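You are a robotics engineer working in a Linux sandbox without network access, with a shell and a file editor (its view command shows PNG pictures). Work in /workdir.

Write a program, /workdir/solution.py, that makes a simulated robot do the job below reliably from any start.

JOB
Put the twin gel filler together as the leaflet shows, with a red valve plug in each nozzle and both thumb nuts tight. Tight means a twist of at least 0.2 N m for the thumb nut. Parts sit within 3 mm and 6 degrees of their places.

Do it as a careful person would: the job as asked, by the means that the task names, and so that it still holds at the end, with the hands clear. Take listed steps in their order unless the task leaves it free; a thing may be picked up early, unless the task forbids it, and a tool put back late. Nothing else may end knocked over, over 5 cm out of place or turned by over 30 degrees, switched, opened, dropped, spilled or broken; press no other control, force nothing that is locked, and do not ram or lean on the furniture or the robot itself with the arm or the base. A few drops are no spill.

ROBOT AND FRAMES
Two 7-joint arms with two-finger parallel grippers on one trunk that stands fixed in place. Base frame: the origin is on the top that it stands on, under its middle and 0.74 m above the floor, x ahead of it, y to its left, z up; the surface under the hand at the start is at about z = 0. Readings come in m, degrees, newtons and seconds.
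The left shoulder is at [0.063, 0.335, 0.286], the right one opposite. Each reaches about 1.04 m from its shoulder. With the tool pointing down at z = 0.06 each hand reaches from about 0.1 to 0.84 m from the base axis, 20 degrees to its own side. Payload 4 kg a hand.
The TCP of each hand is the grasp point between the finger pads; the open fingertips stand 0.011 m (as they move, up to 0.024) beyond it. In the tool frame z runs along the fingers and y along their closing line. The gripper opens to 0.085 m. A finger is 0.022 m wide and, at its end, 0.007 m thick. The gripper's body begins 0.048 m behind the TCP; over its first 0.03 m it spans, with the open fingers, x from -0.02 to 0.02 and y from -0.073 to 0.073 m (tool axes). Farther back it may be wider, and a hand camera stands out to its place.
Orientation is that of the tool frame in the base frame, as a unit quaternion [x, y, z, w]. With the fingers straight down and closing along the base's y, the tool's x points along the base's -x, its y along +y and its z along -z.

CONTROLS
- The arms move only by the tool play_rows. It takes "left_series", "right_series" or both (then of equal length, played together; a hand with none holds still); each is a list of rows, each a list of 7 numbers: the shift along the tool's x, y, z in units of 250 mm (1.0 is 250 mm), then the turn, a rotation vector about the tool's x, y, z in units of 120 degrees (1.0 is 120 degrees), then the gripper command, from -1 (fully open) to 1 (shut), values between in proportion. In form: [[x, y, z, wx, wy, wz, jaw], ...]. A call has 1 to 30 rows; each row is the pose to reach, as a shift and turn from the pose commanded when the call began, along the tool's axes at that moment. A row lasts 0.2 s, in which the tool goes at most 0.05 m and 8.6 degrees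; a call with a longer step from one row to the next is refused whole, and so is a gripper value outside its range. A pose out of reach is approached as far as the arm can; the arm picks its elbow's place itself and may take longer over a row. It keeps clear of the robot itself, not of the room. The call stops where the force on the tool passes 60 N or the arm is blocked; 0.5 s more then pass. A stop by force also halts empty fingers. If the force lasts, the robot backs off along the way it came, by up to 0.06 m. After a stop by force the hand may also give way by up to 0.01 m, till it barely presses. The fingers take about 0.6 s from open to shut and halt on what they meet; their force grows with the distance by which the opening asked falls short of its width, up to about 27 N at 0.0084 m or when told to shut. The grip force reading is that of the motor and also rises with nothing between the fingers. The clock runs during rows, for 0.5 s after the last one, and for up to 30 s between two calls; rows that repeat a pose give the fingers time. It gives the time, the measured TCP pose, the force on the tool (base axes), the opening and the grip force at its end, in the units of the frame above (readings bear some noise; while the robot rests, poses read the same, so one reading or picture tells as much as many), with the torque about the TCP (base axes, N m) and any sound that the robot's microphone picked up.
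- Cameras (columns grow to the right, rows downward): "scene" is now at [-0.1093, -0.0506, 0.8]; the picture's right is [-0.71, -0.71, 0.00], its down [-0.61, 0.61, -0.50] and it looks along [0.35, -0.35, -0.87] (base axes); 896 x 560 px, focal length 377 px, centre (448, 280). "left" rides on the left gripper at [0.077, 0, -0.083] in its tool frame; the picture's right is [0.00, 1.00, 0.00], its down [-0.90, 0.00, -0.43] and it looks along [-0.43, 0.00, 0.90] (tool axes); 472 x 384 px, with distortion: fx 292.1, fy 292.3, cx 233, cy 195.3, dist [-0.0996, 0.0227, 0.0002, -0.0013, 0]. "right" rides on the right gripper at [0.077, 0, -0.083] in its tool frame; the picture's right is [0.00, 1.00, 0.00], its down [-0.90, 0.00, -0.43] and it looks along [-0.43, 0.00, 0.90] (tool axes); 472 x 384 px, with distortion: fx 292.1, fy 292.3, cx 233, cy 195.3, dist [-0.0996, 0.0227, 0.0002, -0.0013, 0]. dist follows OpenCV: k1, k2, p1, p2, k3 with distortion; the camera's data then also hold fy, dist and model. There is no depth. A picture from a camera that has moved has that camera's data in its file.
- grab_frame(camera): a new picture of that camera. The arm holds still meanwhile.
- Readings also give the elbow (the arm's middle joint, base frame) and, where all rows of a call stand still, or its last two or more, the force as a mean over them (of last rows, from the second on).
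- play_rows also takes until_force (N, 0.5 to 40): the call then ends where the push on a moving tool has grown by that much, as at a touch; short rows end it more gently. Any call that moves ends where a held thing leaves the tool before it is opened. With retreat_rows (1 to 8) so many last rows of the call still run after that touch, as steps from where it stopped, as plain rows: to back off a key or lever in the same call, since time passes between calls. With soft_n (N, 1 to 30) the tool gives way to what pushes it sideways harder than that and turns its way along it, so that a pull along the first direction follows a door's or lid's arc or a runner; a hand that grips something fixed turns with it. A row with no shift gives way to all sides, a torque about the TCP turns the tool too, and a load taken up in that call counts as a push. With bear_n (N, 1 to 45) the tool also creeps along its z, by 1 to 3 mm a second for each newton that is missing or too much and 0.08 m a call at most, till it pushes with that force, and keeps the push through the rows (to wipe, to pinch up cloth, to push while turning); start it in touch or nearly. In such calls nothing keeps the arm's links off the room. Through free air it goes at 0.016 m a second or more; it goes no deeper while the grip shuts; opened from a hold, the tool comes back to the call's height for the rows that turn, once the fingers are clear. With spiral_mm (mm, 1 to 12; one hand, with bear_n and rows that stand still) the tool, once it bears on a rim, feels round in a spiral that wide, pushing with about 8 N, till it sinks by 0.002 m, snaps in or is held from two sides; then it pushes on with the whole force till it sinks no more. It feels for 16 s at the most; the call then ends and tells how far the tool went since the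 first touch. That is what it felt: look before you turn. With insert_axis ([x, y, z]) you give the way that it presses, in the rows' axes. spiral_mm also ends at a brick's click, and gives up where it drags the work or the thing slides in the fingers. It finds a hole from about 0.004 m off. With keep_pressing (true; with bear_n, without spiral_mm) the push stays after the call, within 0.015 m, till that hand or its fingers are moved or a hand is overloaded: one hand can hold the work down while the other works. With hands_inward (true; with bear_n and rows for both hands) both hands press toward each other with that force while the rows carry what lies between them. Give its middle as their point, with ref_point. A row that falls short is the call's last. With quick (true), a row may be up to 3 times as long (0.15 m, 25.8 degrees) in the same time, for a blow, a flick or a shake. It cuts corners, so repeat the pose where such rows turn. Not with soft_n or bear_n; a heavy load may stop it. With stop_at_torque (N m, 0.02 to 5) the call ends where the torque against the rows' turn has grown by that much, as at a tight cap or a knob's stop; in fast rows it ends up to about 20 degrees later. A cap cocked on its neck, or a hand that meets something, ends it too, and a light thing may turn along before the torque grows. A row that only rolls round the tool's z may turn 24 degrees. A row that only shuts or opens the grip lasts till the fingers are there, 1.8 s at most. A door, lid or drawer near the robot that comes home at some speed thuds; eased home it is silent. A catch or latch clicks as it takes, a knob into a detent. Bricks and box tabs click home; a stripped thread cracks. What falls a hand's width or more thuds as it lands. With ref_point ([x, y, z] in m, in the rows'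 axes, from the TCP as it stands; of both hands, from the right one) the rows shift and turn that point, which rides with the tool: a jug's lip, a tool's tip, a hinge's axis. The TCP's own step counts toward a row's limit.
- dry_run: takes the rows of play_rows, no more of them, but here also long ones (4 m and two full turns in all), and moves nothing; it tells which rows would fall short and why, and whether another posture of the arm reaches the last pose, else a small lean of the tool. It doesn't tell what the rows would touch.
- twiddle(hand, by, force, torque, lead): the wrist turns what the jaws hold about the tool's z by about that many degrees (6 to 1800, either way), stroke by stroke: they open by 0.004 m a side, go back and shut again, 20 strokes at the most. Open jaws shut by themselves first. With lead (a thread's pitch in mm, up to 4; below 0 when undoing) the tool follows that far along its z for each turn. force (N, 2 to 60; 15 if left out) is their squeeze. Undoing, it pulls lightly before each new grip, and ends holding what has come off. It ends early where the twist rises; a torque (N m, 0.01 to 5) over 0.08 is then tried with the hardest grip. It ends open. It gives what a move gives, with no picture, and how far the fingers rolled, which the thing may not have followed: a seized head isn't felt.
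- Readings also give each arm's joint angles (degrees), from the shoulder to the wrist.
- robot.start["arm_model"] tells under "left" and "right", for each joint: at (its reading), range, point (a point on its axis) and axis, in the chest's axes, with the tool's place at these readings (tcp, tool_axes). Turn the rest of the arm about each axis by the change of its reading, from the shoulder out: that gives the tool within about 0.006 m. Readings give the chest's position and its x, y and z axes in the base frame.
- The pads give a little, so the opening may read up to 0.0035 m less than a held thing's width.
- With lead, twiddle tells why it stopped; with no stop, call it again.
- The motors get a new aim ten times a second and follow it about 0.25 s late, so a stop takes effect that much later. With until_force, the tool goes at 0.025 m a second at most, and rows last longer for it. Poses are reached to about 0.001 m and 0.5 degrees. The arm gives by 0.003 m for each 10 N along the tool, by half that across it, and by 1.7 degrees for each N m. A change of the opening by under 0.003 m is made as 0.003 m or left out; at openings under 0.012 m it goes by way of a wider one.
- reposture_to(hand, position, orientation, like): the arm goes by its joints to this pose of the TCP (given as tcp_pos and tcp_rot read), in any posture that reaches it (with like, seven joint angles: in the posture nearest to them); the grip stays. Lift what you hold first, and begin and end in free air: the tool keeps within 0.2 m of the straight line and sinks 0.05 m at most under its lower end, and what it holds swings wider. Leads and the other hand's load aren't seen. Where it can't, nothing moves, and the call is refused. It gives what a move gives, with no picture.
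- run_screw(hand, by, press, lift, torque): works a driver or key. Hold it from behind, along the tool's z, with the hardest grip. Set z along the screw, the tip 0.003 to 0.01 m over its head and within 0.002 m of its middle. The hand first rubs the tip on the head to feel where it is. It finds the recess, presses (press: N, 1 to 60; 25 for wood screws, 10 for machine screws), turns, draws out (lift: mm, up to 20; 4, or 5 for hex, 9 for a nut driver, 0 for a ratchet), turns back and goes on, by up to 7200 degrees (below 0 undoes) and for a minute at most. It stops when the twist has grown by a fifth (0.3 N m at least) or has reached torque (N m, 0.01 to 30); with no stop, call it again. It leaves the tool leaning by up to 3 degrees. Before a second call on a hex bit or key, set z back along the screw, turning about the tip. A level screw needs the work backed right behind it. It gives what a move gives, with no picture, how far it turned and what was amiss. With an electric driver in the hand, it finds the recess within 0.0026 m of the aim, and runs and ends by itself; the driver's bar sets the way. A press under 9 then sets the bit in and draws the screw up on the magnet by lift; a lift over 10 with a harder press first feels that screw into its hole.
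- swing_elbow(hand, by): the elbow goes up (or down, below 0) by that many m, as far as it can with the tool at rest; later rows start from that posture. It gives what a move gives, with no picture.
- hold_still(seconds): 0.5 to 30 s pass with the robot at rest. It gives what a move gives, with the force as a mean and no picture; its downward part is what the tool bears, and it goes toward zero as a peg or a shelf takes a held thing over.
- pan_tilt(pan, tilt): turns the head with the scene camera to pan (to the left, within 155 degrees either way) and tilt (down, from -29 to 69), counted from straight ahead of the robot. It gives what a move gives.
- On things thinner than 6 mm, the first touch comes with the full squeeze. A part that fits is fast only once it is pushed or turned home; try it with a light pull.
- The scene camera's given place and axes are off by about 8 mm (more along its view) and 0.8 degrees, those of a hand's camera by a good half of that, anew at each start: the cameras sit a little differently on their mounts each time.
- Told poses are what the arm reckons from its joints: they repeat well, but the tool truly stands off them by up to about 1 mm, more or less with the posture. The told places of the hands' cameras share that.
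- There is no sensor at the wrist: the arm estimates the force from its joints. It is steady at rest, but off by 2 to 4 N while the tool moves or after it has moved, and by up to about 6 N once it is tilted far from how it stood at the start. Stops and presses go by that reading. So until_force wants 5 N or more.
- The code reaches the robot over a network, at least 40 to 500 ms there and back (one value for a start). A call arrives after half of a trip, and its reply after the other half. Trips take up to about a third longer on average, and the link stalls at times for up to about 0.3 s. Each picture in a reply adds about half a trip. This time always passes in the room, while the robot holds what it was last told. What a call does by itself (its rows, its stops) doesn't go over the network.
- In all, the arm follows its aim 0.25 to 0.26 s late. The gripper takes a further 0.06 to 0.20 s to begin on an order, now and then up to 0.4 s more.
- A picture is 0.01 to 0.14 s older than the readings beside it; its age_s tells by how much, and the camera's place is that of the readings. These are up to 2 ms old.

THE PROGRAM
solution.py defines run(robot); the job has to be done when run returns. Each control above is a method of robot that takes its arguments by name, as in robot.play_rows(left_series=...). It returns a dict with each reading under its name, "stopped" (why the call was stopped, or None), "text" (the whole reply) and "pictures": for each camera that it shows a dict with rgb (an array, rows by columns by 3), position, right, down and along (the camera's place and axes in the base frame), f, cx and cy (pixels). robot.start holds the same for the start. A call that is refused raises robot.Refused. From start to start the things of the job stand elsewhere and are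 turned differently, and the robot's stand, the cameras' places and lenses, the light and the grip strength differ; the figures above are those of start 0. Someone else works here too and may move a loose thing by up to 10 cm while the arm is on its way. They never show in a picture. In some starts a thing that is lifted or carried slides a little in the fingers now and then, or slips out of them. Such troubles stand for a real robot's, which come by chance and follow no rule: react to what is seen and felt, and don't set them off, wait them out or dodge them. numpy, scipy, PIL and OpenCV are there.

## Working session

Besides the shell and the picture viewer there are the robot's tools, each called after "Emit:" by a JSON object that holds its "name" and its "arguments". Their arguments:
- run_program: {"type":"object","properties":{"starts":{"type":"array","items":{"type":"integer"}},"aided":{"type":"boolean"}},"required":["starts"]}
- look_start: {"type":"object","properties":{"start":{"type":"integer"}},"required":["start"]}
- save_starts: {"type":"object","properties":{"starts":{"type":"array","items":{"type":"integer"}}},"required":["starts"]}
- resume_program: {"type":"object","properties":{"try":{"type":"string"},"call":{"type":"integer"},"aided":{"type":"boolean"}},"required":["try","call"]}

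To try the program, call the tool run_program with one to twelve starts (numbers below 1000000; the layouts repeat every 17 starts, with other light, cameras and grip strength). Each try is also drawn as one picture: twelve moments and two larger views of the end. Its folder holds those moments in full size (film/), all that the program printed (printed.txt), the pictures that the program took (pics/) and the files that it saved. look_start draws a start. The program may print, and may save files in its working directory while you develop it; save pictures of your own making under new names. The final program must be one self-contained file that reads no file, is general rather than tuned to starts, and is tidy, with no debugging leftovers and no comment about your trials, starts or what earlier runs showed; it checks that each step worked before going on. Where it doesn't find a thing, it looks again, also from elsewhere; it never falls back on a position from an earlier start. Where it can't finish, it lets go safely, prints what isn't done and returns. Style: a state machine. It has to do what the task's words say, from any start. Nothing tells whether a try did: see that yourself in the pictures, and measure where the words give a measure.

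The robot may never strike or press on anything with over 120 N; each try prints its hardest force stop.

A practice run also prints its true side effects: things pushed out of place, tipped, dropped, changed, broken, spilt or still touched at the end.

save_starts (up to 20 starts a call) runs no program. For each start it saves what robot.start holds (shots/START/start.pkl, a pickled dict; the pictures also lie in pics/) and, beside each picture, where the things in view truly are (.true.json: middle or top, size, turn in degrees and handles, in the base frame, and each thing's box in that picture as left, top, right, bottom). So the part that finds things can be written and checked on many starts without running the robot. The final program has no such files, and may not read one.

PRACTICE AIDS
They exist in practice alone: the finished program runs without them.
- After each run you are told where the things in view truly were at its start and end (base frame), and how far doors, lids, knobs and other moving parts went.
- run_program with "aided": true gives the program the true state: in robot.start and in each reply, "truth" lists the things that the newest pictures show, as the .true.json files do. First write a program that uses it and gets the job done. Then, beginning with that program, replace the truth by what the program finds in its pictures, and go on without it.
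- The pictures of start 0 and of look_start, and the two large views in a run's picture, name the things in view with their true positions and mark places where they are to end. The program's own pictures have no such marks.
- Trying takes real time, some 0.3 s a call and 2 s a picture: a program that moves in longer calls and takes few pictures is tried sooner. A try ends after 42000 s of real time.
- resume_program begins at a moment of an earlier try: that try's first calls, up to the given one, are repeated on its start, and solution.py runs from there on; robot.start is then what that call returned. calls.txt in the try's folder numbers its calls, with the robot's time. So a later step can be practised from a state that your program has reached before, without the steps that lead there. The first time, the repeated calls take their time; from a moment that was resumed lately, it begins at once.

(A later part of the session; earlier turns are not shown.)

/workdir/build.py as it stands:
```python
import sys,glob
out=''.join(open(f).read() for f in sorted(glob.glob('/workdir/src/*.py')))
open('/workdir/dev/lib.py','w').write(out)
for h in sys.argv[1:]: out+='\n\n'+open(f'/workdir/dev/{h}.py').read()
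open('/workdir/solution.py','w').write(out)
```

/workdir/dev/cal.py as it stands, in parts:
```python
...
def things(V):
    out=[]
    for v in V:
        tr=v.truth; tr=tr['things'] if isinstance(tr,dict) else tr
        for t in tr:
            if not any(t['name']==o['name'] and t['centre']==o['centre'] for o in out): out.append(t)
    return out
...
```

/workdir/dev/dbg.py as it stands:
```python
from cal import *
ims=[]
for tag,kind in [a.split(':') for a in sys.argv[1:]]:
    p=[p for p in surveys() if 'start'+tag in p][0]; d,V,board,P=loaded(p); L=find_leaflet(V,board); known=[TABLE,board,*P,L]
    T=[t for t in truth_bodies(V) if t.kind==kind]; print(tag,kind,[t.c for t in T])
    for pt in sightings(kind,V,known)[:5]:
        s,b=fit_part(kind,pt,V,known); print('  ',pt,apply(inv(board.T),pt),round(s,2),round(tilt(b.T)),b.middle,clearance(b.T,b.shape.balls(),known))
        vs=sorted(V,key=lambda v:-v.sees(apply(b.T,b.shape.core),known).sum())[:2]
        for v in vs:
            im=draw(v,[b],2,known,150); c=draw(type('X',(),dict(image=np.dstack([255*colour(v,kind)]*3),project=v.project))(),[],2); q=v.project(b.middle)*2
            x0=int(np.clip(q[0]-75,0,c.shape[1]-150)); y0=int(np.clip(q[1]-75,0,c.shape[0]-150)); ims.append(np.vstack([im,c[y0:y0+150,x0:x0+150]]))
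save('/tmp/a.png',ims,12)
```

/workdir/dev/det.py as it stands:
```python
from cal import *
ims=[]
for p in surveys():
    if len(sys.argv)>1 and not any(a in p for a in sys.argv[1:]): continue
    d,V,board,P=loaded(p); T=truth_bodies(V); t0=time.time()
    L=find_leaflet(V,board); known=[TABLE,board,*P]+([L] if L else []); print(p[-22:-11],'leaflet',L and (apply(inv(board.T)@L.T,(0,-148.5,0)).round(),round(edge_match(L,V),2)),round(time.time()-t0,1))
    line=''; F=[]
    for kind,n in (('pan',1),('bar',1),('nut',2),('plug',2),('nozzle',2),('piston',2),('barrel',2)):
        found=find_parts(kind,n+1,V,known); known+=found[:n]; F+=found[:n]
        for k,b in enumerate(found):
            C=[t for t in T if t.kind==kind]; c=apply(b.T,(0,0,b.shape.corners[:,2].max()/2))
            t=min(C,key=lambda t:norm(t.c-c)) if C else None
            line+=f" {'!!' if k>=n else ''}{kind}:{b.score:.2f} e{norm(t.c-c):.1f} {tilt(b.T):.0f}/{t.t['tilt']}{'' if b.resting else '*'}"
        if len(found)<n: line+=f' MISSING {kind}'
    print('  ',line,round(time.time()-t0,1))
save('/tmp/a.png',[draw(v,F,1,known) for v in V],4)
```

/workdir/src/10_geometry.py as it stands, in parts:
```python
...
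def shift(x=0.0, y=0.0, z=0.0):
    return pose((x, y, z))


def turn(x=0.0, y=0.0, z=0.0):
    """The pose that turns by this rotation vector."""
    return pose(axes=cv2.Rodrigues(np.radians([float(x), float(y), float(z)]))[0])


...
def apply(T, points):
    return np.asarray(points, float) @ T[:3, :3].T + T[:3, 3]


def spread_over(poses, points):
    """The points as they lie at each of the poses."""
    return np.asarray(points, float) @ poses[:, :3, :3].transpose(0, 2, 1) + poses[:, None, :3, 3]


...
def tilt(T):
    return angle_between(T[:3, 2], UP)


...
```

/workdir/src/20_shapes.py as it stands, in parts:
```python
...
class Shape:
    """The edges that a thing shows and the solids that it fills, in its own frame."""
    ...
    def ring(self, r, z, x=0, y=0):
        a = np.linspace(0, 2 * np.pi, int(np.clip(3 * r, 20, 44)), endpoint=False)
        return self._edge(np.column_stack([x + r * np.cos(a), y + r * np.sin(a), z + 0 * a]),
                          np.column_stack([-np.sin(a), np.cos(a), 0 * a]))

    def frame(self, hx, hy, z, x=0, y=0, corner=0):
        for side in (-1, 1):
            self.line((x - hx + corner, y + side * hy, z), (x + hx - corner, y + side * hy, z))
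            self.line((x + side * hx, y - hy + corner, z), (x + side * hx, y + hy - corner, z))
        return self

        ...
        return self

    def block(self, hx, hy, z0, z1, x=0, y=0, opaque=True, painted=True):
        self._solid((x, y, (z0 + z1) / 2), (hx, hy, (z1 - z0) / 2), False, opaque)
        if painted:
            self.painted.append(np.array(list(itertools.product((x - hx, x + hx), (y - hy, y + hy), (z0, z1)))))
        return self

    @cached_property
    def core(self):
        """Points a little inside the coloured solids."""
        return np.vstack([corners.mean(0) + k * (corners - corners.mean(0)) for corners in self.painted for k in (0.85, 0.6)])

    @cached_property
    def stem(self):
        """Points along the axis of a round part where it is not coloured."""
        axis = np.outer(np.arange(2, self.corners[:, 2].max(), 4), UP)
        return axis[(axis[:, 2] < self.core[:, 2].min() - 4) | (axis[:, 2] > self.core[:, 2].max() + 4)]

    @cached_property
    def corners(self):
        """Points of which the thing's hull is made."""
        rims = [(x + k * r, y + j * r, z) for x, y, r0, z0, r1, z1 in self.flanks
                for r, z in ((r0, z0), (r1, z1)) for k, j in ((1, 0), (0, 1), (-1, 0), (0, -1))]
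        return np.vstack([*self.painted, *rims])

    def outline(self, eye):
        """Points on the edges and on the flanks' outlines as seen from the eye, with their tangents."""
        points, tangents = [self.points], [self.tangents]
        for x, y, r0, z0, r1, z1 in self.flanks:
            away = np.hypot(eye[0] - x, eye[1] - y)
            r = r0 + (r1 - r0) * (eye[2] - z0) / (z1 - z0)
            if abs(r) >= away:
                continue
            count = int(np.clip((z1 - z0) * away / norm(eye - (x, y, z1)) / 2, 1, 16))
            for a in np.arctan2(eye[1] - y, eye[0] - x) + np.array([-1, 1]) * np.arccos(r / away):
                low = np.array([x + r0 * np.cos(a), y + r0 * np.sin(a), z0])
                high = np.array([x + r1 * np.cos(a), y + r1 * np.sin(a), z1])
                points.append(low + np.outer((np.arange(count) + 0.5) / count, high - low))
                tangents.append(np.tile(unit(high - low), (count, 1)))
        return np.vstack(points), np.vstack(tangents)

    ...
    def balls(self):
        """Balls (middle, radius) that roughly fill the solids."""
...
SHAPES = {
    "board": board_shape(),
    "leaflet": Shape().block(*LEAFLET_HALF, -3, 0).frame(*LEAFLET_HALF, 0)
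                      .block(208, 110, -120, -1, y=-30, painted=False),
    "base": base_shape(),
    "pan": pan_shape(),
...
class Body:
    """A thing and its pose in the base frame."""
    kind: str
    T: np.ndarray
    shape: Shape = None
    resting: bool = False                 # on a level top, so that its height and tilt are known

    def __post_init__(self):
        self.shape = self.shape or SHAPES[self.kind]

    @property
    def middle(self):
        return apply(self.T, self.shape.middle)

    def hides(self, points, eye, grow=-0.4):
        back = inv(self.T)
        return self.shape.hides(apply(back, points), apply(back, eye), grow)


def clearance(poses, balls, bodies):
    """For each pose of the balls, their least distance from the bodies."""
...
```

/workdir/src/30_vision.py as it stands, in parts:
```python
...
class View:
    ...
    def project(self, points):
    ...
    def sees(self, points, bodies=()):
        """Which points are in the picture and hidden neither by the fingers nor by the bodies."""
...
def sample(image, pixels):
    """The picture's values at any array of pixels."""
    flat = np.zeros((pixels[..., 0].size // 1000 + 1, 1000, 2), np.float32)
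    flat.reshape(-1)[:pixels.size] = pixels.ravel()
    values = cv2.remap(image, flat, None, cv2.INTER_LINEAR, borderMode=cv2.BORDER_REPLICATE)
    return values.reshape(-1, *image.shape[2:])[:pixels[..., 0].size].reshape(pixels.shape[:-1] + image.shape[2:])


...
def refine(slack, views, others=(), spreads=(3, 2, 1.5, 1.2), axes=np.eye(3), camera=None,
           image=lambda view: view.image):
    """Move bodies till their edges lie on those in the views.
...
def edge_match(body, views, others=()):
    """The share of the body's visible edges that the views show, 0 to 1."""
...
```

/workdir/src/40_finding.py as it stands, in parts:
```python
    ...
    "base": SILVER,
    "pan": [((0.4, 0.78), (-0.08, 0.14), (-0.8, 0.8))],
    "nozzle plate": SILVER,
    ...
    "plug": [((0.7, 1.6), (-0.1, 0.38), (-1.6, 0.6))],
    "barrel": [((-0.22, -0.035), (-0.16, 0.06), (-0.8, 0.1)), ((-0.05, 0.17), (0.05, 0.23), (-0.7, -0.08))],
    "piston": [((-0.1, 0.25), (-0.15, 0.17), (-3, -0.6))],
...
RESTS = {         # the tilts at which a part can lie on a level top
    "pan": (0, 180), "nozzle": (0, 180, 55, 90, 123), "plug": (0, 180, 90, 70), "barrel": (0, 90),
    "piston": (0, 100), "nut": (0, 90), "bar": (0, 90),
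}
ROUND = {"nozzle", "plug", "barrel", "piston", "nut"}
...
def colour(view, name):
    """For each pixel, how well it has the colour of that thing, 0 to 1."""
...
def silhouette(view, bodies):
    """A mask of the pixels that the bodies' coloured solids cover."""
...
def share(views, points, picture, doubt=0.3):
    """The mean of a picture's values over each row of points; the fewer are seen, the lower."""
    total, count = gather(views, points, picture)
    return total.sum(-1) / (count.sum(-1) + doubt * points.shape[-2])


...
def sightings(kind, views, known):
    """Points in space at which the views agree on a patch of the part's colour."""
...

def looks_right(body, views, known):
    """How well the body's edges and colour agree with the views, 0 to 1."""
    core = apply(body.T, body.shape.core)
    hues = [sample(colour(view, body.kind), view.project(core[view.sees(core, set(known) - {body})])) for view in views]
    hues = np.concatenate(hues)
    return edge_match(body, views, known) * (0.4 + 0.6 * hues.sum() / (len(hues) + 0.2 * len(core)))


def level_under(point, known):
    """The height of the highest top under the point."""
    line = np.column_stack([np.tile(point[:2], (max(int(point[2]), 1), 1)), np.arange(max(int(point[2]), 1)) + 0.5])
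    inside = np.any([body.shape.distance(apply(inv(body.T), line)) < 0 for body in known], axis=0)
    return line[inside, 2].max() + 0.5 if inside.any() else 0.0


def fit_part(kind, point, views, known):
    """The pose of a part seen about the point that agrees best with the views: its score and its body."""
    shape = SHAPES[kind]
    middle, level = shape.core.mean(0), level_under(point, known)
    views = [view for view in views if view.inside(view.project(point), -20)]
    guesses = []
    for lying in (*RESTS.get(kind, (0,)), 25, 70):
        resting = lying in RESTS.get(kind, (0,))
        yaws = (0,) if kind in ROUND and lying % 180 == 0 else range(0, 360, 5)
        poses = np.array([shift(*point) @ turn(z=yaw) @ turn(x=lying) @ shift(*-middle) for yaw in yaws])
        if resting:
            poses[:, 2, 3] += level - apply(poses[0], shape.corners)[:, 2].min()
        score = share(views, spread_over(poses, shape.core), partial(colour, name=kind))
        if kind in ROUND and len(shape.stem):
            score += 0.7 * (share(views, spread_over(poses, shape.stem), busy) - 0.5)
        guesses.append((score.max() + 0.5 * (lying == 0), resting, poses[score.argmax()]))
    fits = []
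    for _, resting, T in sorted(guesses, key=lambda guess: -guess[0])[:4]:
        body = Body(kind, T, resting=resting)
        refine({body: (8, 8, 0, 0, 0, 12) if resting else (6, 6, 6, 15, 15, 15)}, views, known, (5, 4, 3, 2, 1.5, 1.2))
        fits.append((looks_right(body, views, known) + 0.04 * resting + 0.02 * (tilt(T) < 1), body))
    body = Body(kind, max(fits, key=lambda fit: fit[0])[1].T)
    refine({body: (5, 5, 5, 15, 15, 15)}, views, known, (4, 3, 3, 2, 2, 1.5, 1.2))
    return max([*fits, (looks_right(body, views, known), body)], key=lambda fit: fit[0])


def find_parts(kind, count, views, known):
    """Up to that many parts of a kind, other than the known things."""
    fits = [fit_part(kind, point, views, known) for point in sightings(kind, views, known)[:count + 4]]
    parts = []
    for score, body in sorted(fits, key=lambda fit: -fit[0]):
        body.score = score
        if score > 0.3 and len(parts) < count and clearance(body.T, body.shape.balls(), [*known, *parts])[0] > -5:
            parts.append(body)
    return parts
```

View /tmp/a.png

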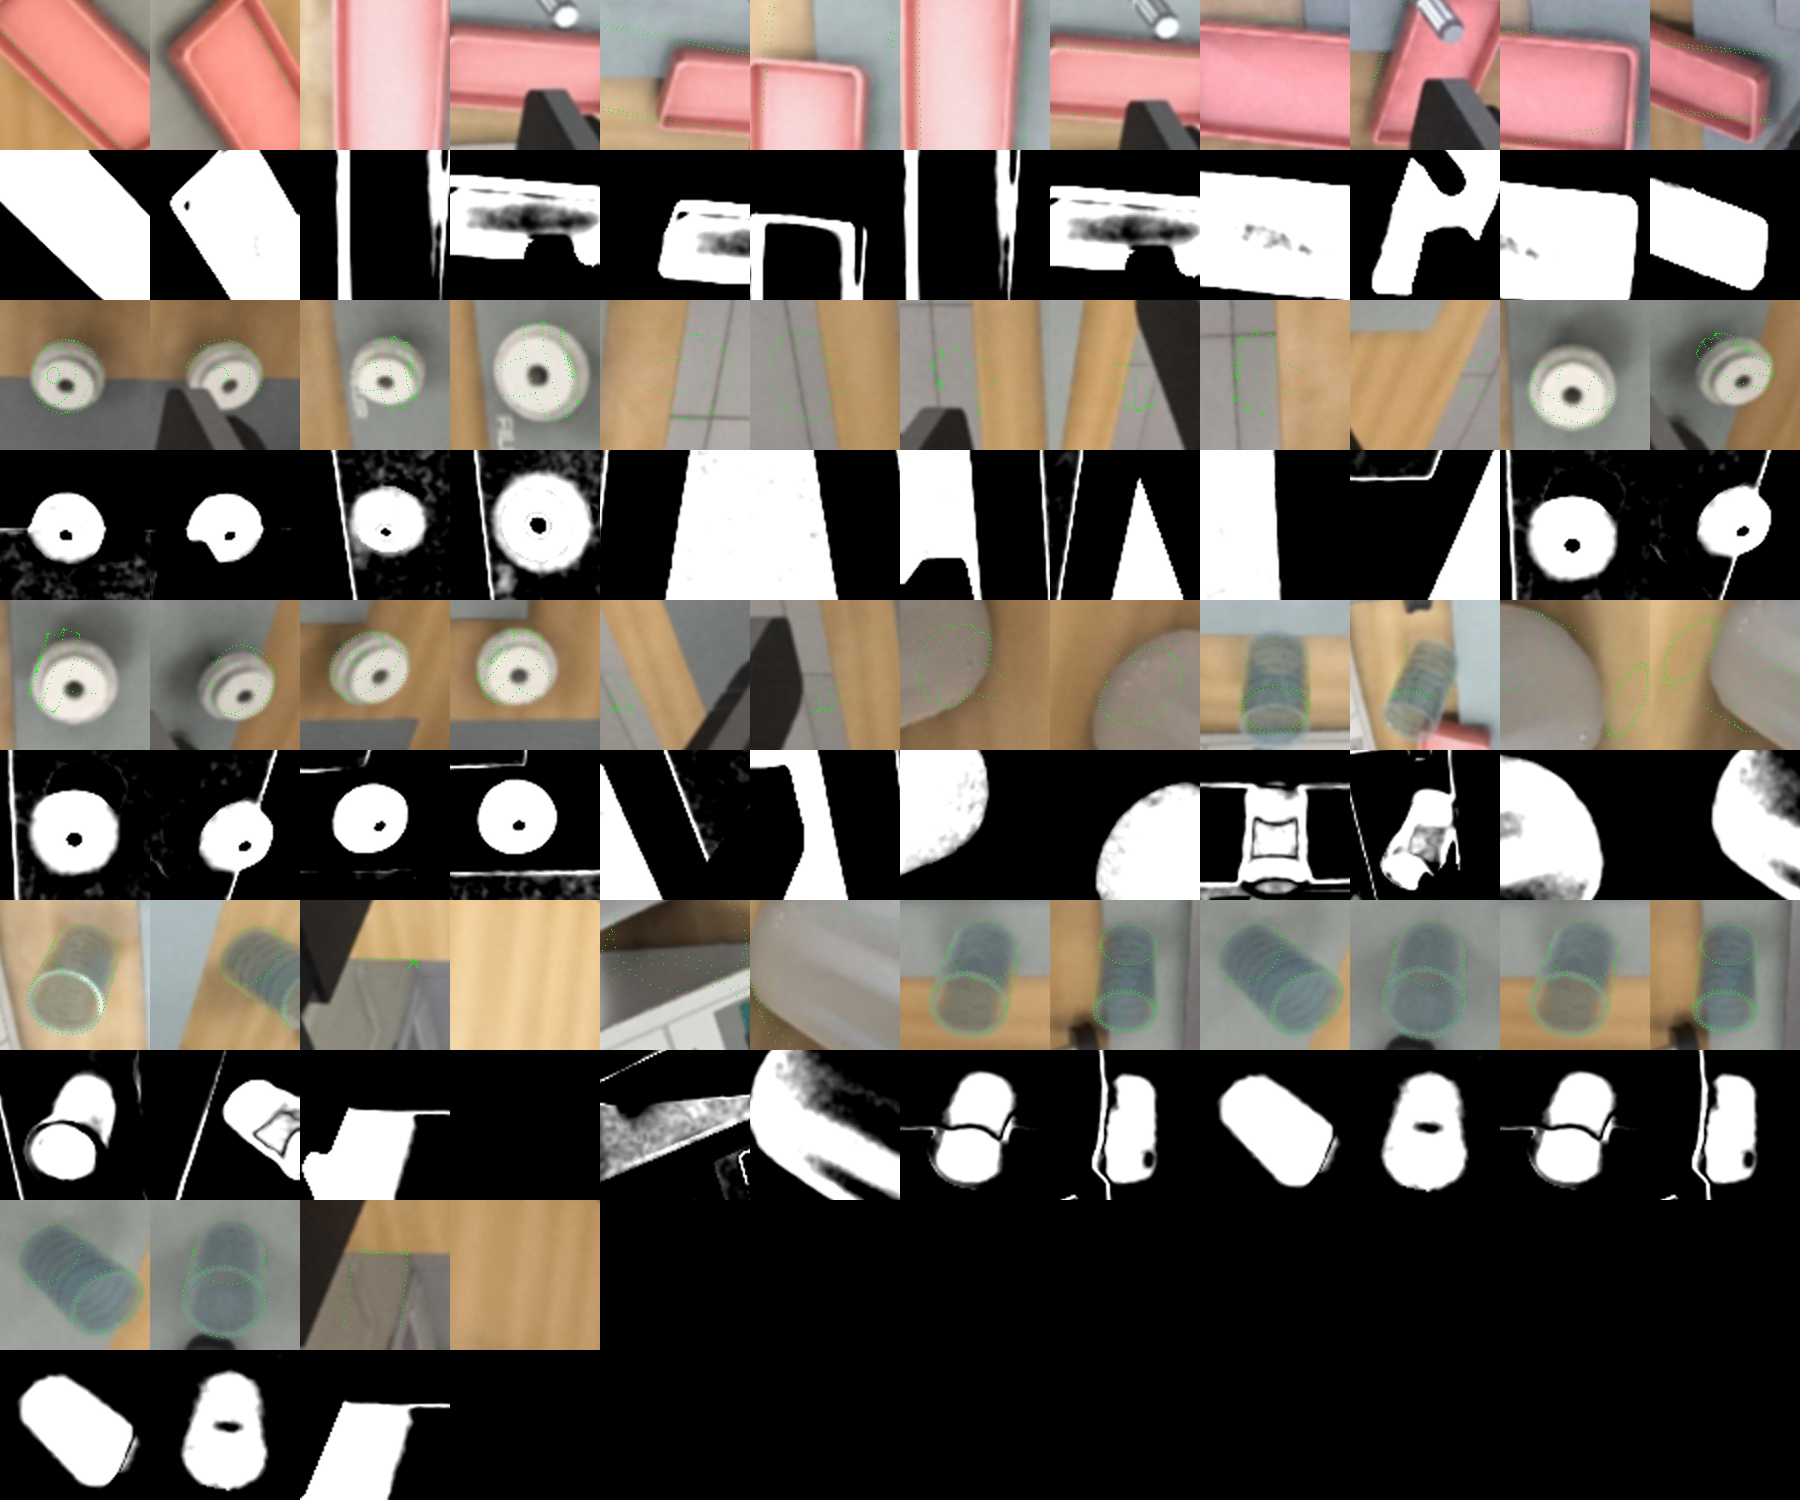

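```bash
cd /workdir && python3 - <<'E'
s=open('src/40_finding.py').read()
s=s.replace('"pan": [((0.4, 0.78), (-0.08, 0.14), (-0.8, 0.8))],','"pan": [((0.4, 0.85), (-0.1, 0.17), (-0.8, 0.8)), ((0.12, 0.6), (-0.15, 0.09), (0.1, 1))],')
s=s.replace('((-0.05, 0.17), (0.05, 0.23), (-0.7, -0.08))]','((-0.05, 0.17), (0.05, 0.23), (-0.7, -0.08)),\n               ((-0.1, -0.005), (0, 0.1), (-0.7, -0.15))]')
a=s.index('def looks_right'); b=s.index('def find_parts')
s=s[:a]+'''def looks_right(body, views, known):
    """How well the body's edges and colour agree with the views, 0 to 1."""
    core = apply(body.T, body.shape.core)
    inside, around = [], []
    for view in views:
        seen = view.sees(core, set(known) - {body})
        inside += list(sample(colour(view, body.kind), view.project(core[seen])))
        if seen.mean() > 0.5:
            mask = silhouette(view, [body])
            rim = cv2.dilate(mask, np.ones((15, 15))) > cv2.dilate(mask, np.ones((7, 7)))
            around.append(colour(view, body.kind)[rim].mean())
    coloured = np.sum(inside) / (len(inside) + 0.2 * len(core)) - max(min(around, default=0.5) - 0.2, 0)
    return edge_match(body, views, known) * (0.3 + 0.7 * coloured)


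def tops_under(point, known):
    """The level tops about the point and not above it, as (base frame to its body's, solid, height)."""
    tops = []
    for body in known:
        back = inv(body.T)
        for solid in body.shape.solids if tilt(body.T) < 3 else ():
            height = body.T[2, 3] + solid[2] + solid[5]
            if height < point[2] + 6 and (np.abs(apply(back, point) - solid[:3]) - solid[3:6])[:2].max() < 110:
                tops.append((back, solid, height))
    return tops


def settled(poses, shape, tops):
    """The poses, each raised or lowered till the shape lies on the tops."""
    points = spread_over(poses, shape.hull)
    level = np.zeros(points.shape[:2])
    for back, solid, height in tops:
        offset = np.abs(apply(back, points) - solid[:3])[..., :2] / solid[3:5]
        level[(norm(offset, axis=2) if solid[6] else offset.max(2)) < 1 - (level >= height)] = height
    poses = poses.copy()
    poses[:, 2, 3] += (level - points[..., 2]).max(1)
    return poses


def fit_part(kind, point, views, known):
    """The part seen about the point, in the pose that agrees best with the views."""
    shape, tops = SHAPES[kind], tops_under(point, known)
    middle = shape.core.mean(0)
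    views = [view for view in views if view.inside(view.project(point), -20)]
    patches = {view: cv2.GaussianBlur(colour(view, kind), (0, 0), 2) for view in views}
    chance = np.random.default_rng(0)

    def likeliest(poses):
        poses = settled(poses, shape, tops)
        score = share(views, spread_over(poses, shape.core), patches.get)
        if kind in ROUND and len(shape.stem):
            score += 0.5 * (share(views, spread_over(poses, shape.stem), busy) - 0.5)
        return score.max(), poses[score.argmax()]

    def search(lying, wobble):
        score, T = likeliest(np.array([shift(*point) @ turn(z=yaw) @ turn(x=lying) @ shift(*-middle)
                                       for yaw in range(0, 360, 8)]))
        for scale in (1, 0.6, 0.35, 0.2):
            steps = chance.normal(size=(80, 6)) * (8, 8, 0, wobble, wobble, 8) * scale * (np.arange(80) > 0)[:, None]
            about = shift(*apply(T, middle))
            score, T = likeliest(about @ np.array([shift(*step[:3]) @ turn(*step[3:]) for step in steps]) @ inv(about) @ T)
        return score, Body(kind, T, resting=not wobble)

    def fitted(body):
        for spreads in ((4, 3, 2), (2, 1.5, 1.2)):
            body.T = settled(body.T[None], shape, tops)[0]
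            refine({body: (6, 6, 0, 0, 0, 8) if body.resting else (6, 6, 1, 12, 12, 12)}, views, known, spreads)
        afloat = abs(settled(body.T[None], shape, tops)[0, 2, 3] - body.T[2, 3])
        body.score = looks_right(body, views, known) + 0.04 * body.resting - 0.02 * max(afloat - 1.5, 0)
        return body

    def best(bodies):
        return max(bodies, key=lambda body: body.score)

    upright = fitted(search(0, 0)[1])
    part = best([upright, fitted(Body(kind, upright.T)), fitted(search(15, 8)[1])])
    if part.score < 0.72:
        guesses = [search(lying, 0) for lying in RESTS.get(kind, ())[1:]] + [search(70, 10)] * (kind in ROUND)
        for _, body in sorted(guesses, key=lambda guess: -guess[0])[:3]:
            part = best([part, fitted(body), fitted(Body(kind, body.T))])
    return part


'''+s[b:]
a=s.index('def find_parts')
s=s[:a]+'''def find_parts(kind, count, views, known):
    """Up to that many parts of a kind, other than the known things."""
    parts = []
    for point in sightings(kind, views, known)[:count + 5]:
        if all(norm(point - part.middle) > 20 for part in parts if part.score > 0.5):
            parts.append(fit_part(kind, point, views, known))
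    found = []
    for part in sorted(parts, key=lambda part: -part.score):
        if part.score > 0.3 and len(found) < count and clearance(part.T, part.shape.balls(), [*known, *found])[0] > -5:
            found.append(part)
    return found


'''
open('src/40_finding.py','w').write(s)
s=open('src/20_shapes.py').read()
a=s.index('    @cached_property\n    def corners'); b=s.index('    def outline')
s=s[:a]+'''    @cached_property
    def hull(self):
        """Points on the rims of the solids."""
        rims = Shape()
        for x, y, r0, z0, r1, z1 in self.flanks:
            rims.ring(r0, z0, x, y).ring(r1, z1, x, y)
        for x, y, z, hx, hy, hz, *_ in self.solids[self.solids[:, 6] == 0]:
            rims.frame(hx, hy, z - hz, x, y).frame(hx, hy, z + hz, x, y)
        return rims.points[::len(rims.points) // 200 + 1]

'''+s[b:]
s=s.replace("self.corners[:, 2].max()","self.hull[:, 2].max()").replace("for k in (0.85, 0.6)])","for k in (0.92, 0.6)])")
s=s.replace("height and tilt are known\n","height and tilt are known\n    score: float = 0.0                    # how well it agreed with the views in which it was found\n")
open('src/20_shapes.py','w').write(s)
E
python3 build.py; cd dev; sed -i 's/shape.corners/shape.hull/' det.py; sed -i 's/s,b=fit_part(kind,pt,V,known);/b=fit_part(kind,pt,V,known); s=b.score;/' dbg.py; python3 det.py
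```

```text
010_start14 leaflet (array([-50., 256.,   5.]), np.float64(0.96)) 1.1
    pan:0.84 e1.4 0/0 bar:0.73 e1.4 0/0 nut:0.76 e1.3 0/0 nut:0.71 e1.4 29/29* plug:0.74 e2.0 0/0 plug:0.73 e1.6 3/0* nozzle:0.86 e1.3 0/0 nozzle:0.81 e1.7 0/0 !!nozzle:0.33 e1030.0 90/0 piston:0.70 e2.1 0/0 piston:0.67 e1.2 0/0 barrel:0.48 e1.5 0/0 barrel:0.45 e1.9 0/0 10.8
011_start19 leaflet (array([ 20., 283.,   5.]), np.float64(0.93)) 1.0
    pan:0.76 e1.6 8/8* !!pan:0.71 e1.2 8/8* bar:0.78 e1.0 0/0 nut:0.85 e1.6 0/0 nut:0.76 e1.1 0/0 plug:0.74 e1.2 0/0 plug:0.73 e1.0 0/0 nozzle:0.84 e1.5 0/0 nozzle:0.82 e1.5 0/0 piston:0.70 e1.5 0/0 piston:0.68 e1.1 0/0 barrel:0.55 e1.1 0/0 barrel:0.45 e1.0 0/0* !!barrel:0.36 e702.4 3/0* 11.1
011_start20 leaflet (array([-57., 294.,   5.]), np.float64(0.96)) 1.0
    pan:0.79 e6.8 173/7* bar:0.67 e1.0 0/0 nut:0.74 e1.5 0/0 nut:0.69 e1.2 17/20* plug:0.79 e0.8 0/0 plug:0.73 e1.6 0/0 nozzle:0.83 e1.9 0/0 nozzle:0.80 e1.5 0/0 piston:0.82 e0.9 0/0 piston:0.70 e1.7 0/0 barrel:0.44 e1.2 0/0 barrel:0.39 e0.8 0/0 12.1
011_start22 leaflet (array([ 43., 240.,   5.]), np.float64(0.94)) 1.0
    pan:0.57 e2.3 10/11* !!pan:0.55 e3.9 166/11* bar:0.69 e1.5 0/0 nut:0.74 e1.1 22/19* nut:0.70 e1.5 27/24* plug:0.68 e2.4 4/0* plug:0.67 e2.1 0/0 nozzle:0.73 e1.9 0/0 nozzle:0.71 e1.9 0/0 piston:0.77 e2.0 0/0 piston:0.47 e1.7 72/72* barrel:0.49 e1.2 0/0 barrel:0.44 e504.3 38/13* !!barrel:0.43 e4.8 0/13 11.3
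011_start24 leaflet (array([  9., 295.,   5.]), np.float64(0.97)) 1.0
    pan:0.65 e1.1 6/6* bar:0.47 e0.8 6/7* nut:0.81 e1.2 0/0 nut:0.75 e1.1 0/0 plug:0.72 e1.0 5/0* plug:0.65 e0.9 0/0 nozzle:0.80 e1.8 0/0 nozzle:0.75 e1.8 0/0 piston:0.70 e1.8 0/0 piston:0.47 e0.9 100/100 barrel:0.44 e1.3 0/0 barrel:0.43 e0.7 0/0 !!barrel:0.31 e586.0 90/0 12.3
011_start26 leaflet (array([-32., 233.,   5.]), np.float64(0.94)) 1.0
    pan:0.75 e1.4 0/0 !!pan:0.73 e1.4 0/0 bar:0.73 e1.5 0/0 nut:0.81 e1.2 0/0 nut:0.78 e1.4 0/0 plug:0.77 e1.1 0/0 plug:0.66 e1.7 0/0 nozzle:0.84 e1.4 0/0 nozzle:0.81 e1.3 0/0 piston:0.73 e2.2 1/0* piston:0.48 e1.8 66/65* barrel:0.47 e1.3 0/0 barrel:0.44 e0.9 0/0 11.5
011_start27 leaflet (array([ 73., 294.,   5.]), np.float64(0.97)) 1.0
    pan:0.74 e1.8 6/6* bar:0.73 e1.4 0/0 nut:0.73 e2.1 18/20* nut:0.73 e1.5 0/0 plug:0.73 e1.6 0/0 plug:0.70 e2.0 0/0 nozzle:0.84 e1.7 0/0 nozzle:0.83 e2.0 0/0 piston:0.78 e2.2 0/0 piston:0.71 e1.7 0/0 barrel:0.50 e1.4 0/0 barrel:0.43 e1.4 0/0 10.9
011_start30 leaflet (array([-46., 293.,   5.]), np.float64(0.94)) 1.0
    pan:0.78 e0.3 0/0 bar:0.61 e0.8 0/0 nut:0.80 e1.0 0/0 nut:0.73 e0.7 0/0 plug:0.72 e0.5 0/0 plug:0.71 e1.1 5/0* nozzle:0.83 e1.3 0/0 nozzle:0.79 e1.3 0/0 piston:0.69 e1.2 0/0 piston:0.52 e0.3 100/100 barrel:0.43 e1.0 0/0 barrel:0.37 e0.7 0/0 12.5
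```

```bash
cd /workdir && wc -l src/*.py dev/*.py && cat build.py
```

```text
    95 src/10_geometry.py
   270 src/20_shapes.py
   181 src/30_vision.py
   263 src/40_finding.py
    95 src/50_arm.py
    81 src/60_planner.py
    27 src/65_grasps.py
    70 dev/base.py
    27 dev/cal.py
    12 dev/dbg.py
    16 dev/det.py
    53 dev/dims.py
     8 dev/grip.py
    86 dev/h_mech.py
    20 dev/h_nut.py
    26 dev/h_survey.py
    17 dev/hue.py
    21 dev/hue2.py
     6 dev/lay.py
  1012 dev/lib.py
    14 dev/prof.py
    11 dev/rt.py
    23 dev/sfm.py
    14 dev/sock.py
    12 dev/sv.py
    21 dev/t.py
    12 dev/tb.py
   173 dev/vis.py
  2666 total
import sys,glob
out=''.join(open(f).read() for f in sorted(glob.glob('/workdir/src/*.py')))
open('/workdir/dev/lib.py','w').write(out)
for h in sys.argv[1:]: out+='\n\n'+open(f'/workdir/dev/{h}.py').read()
open('/workdir/solution.py','w').write(out)
```

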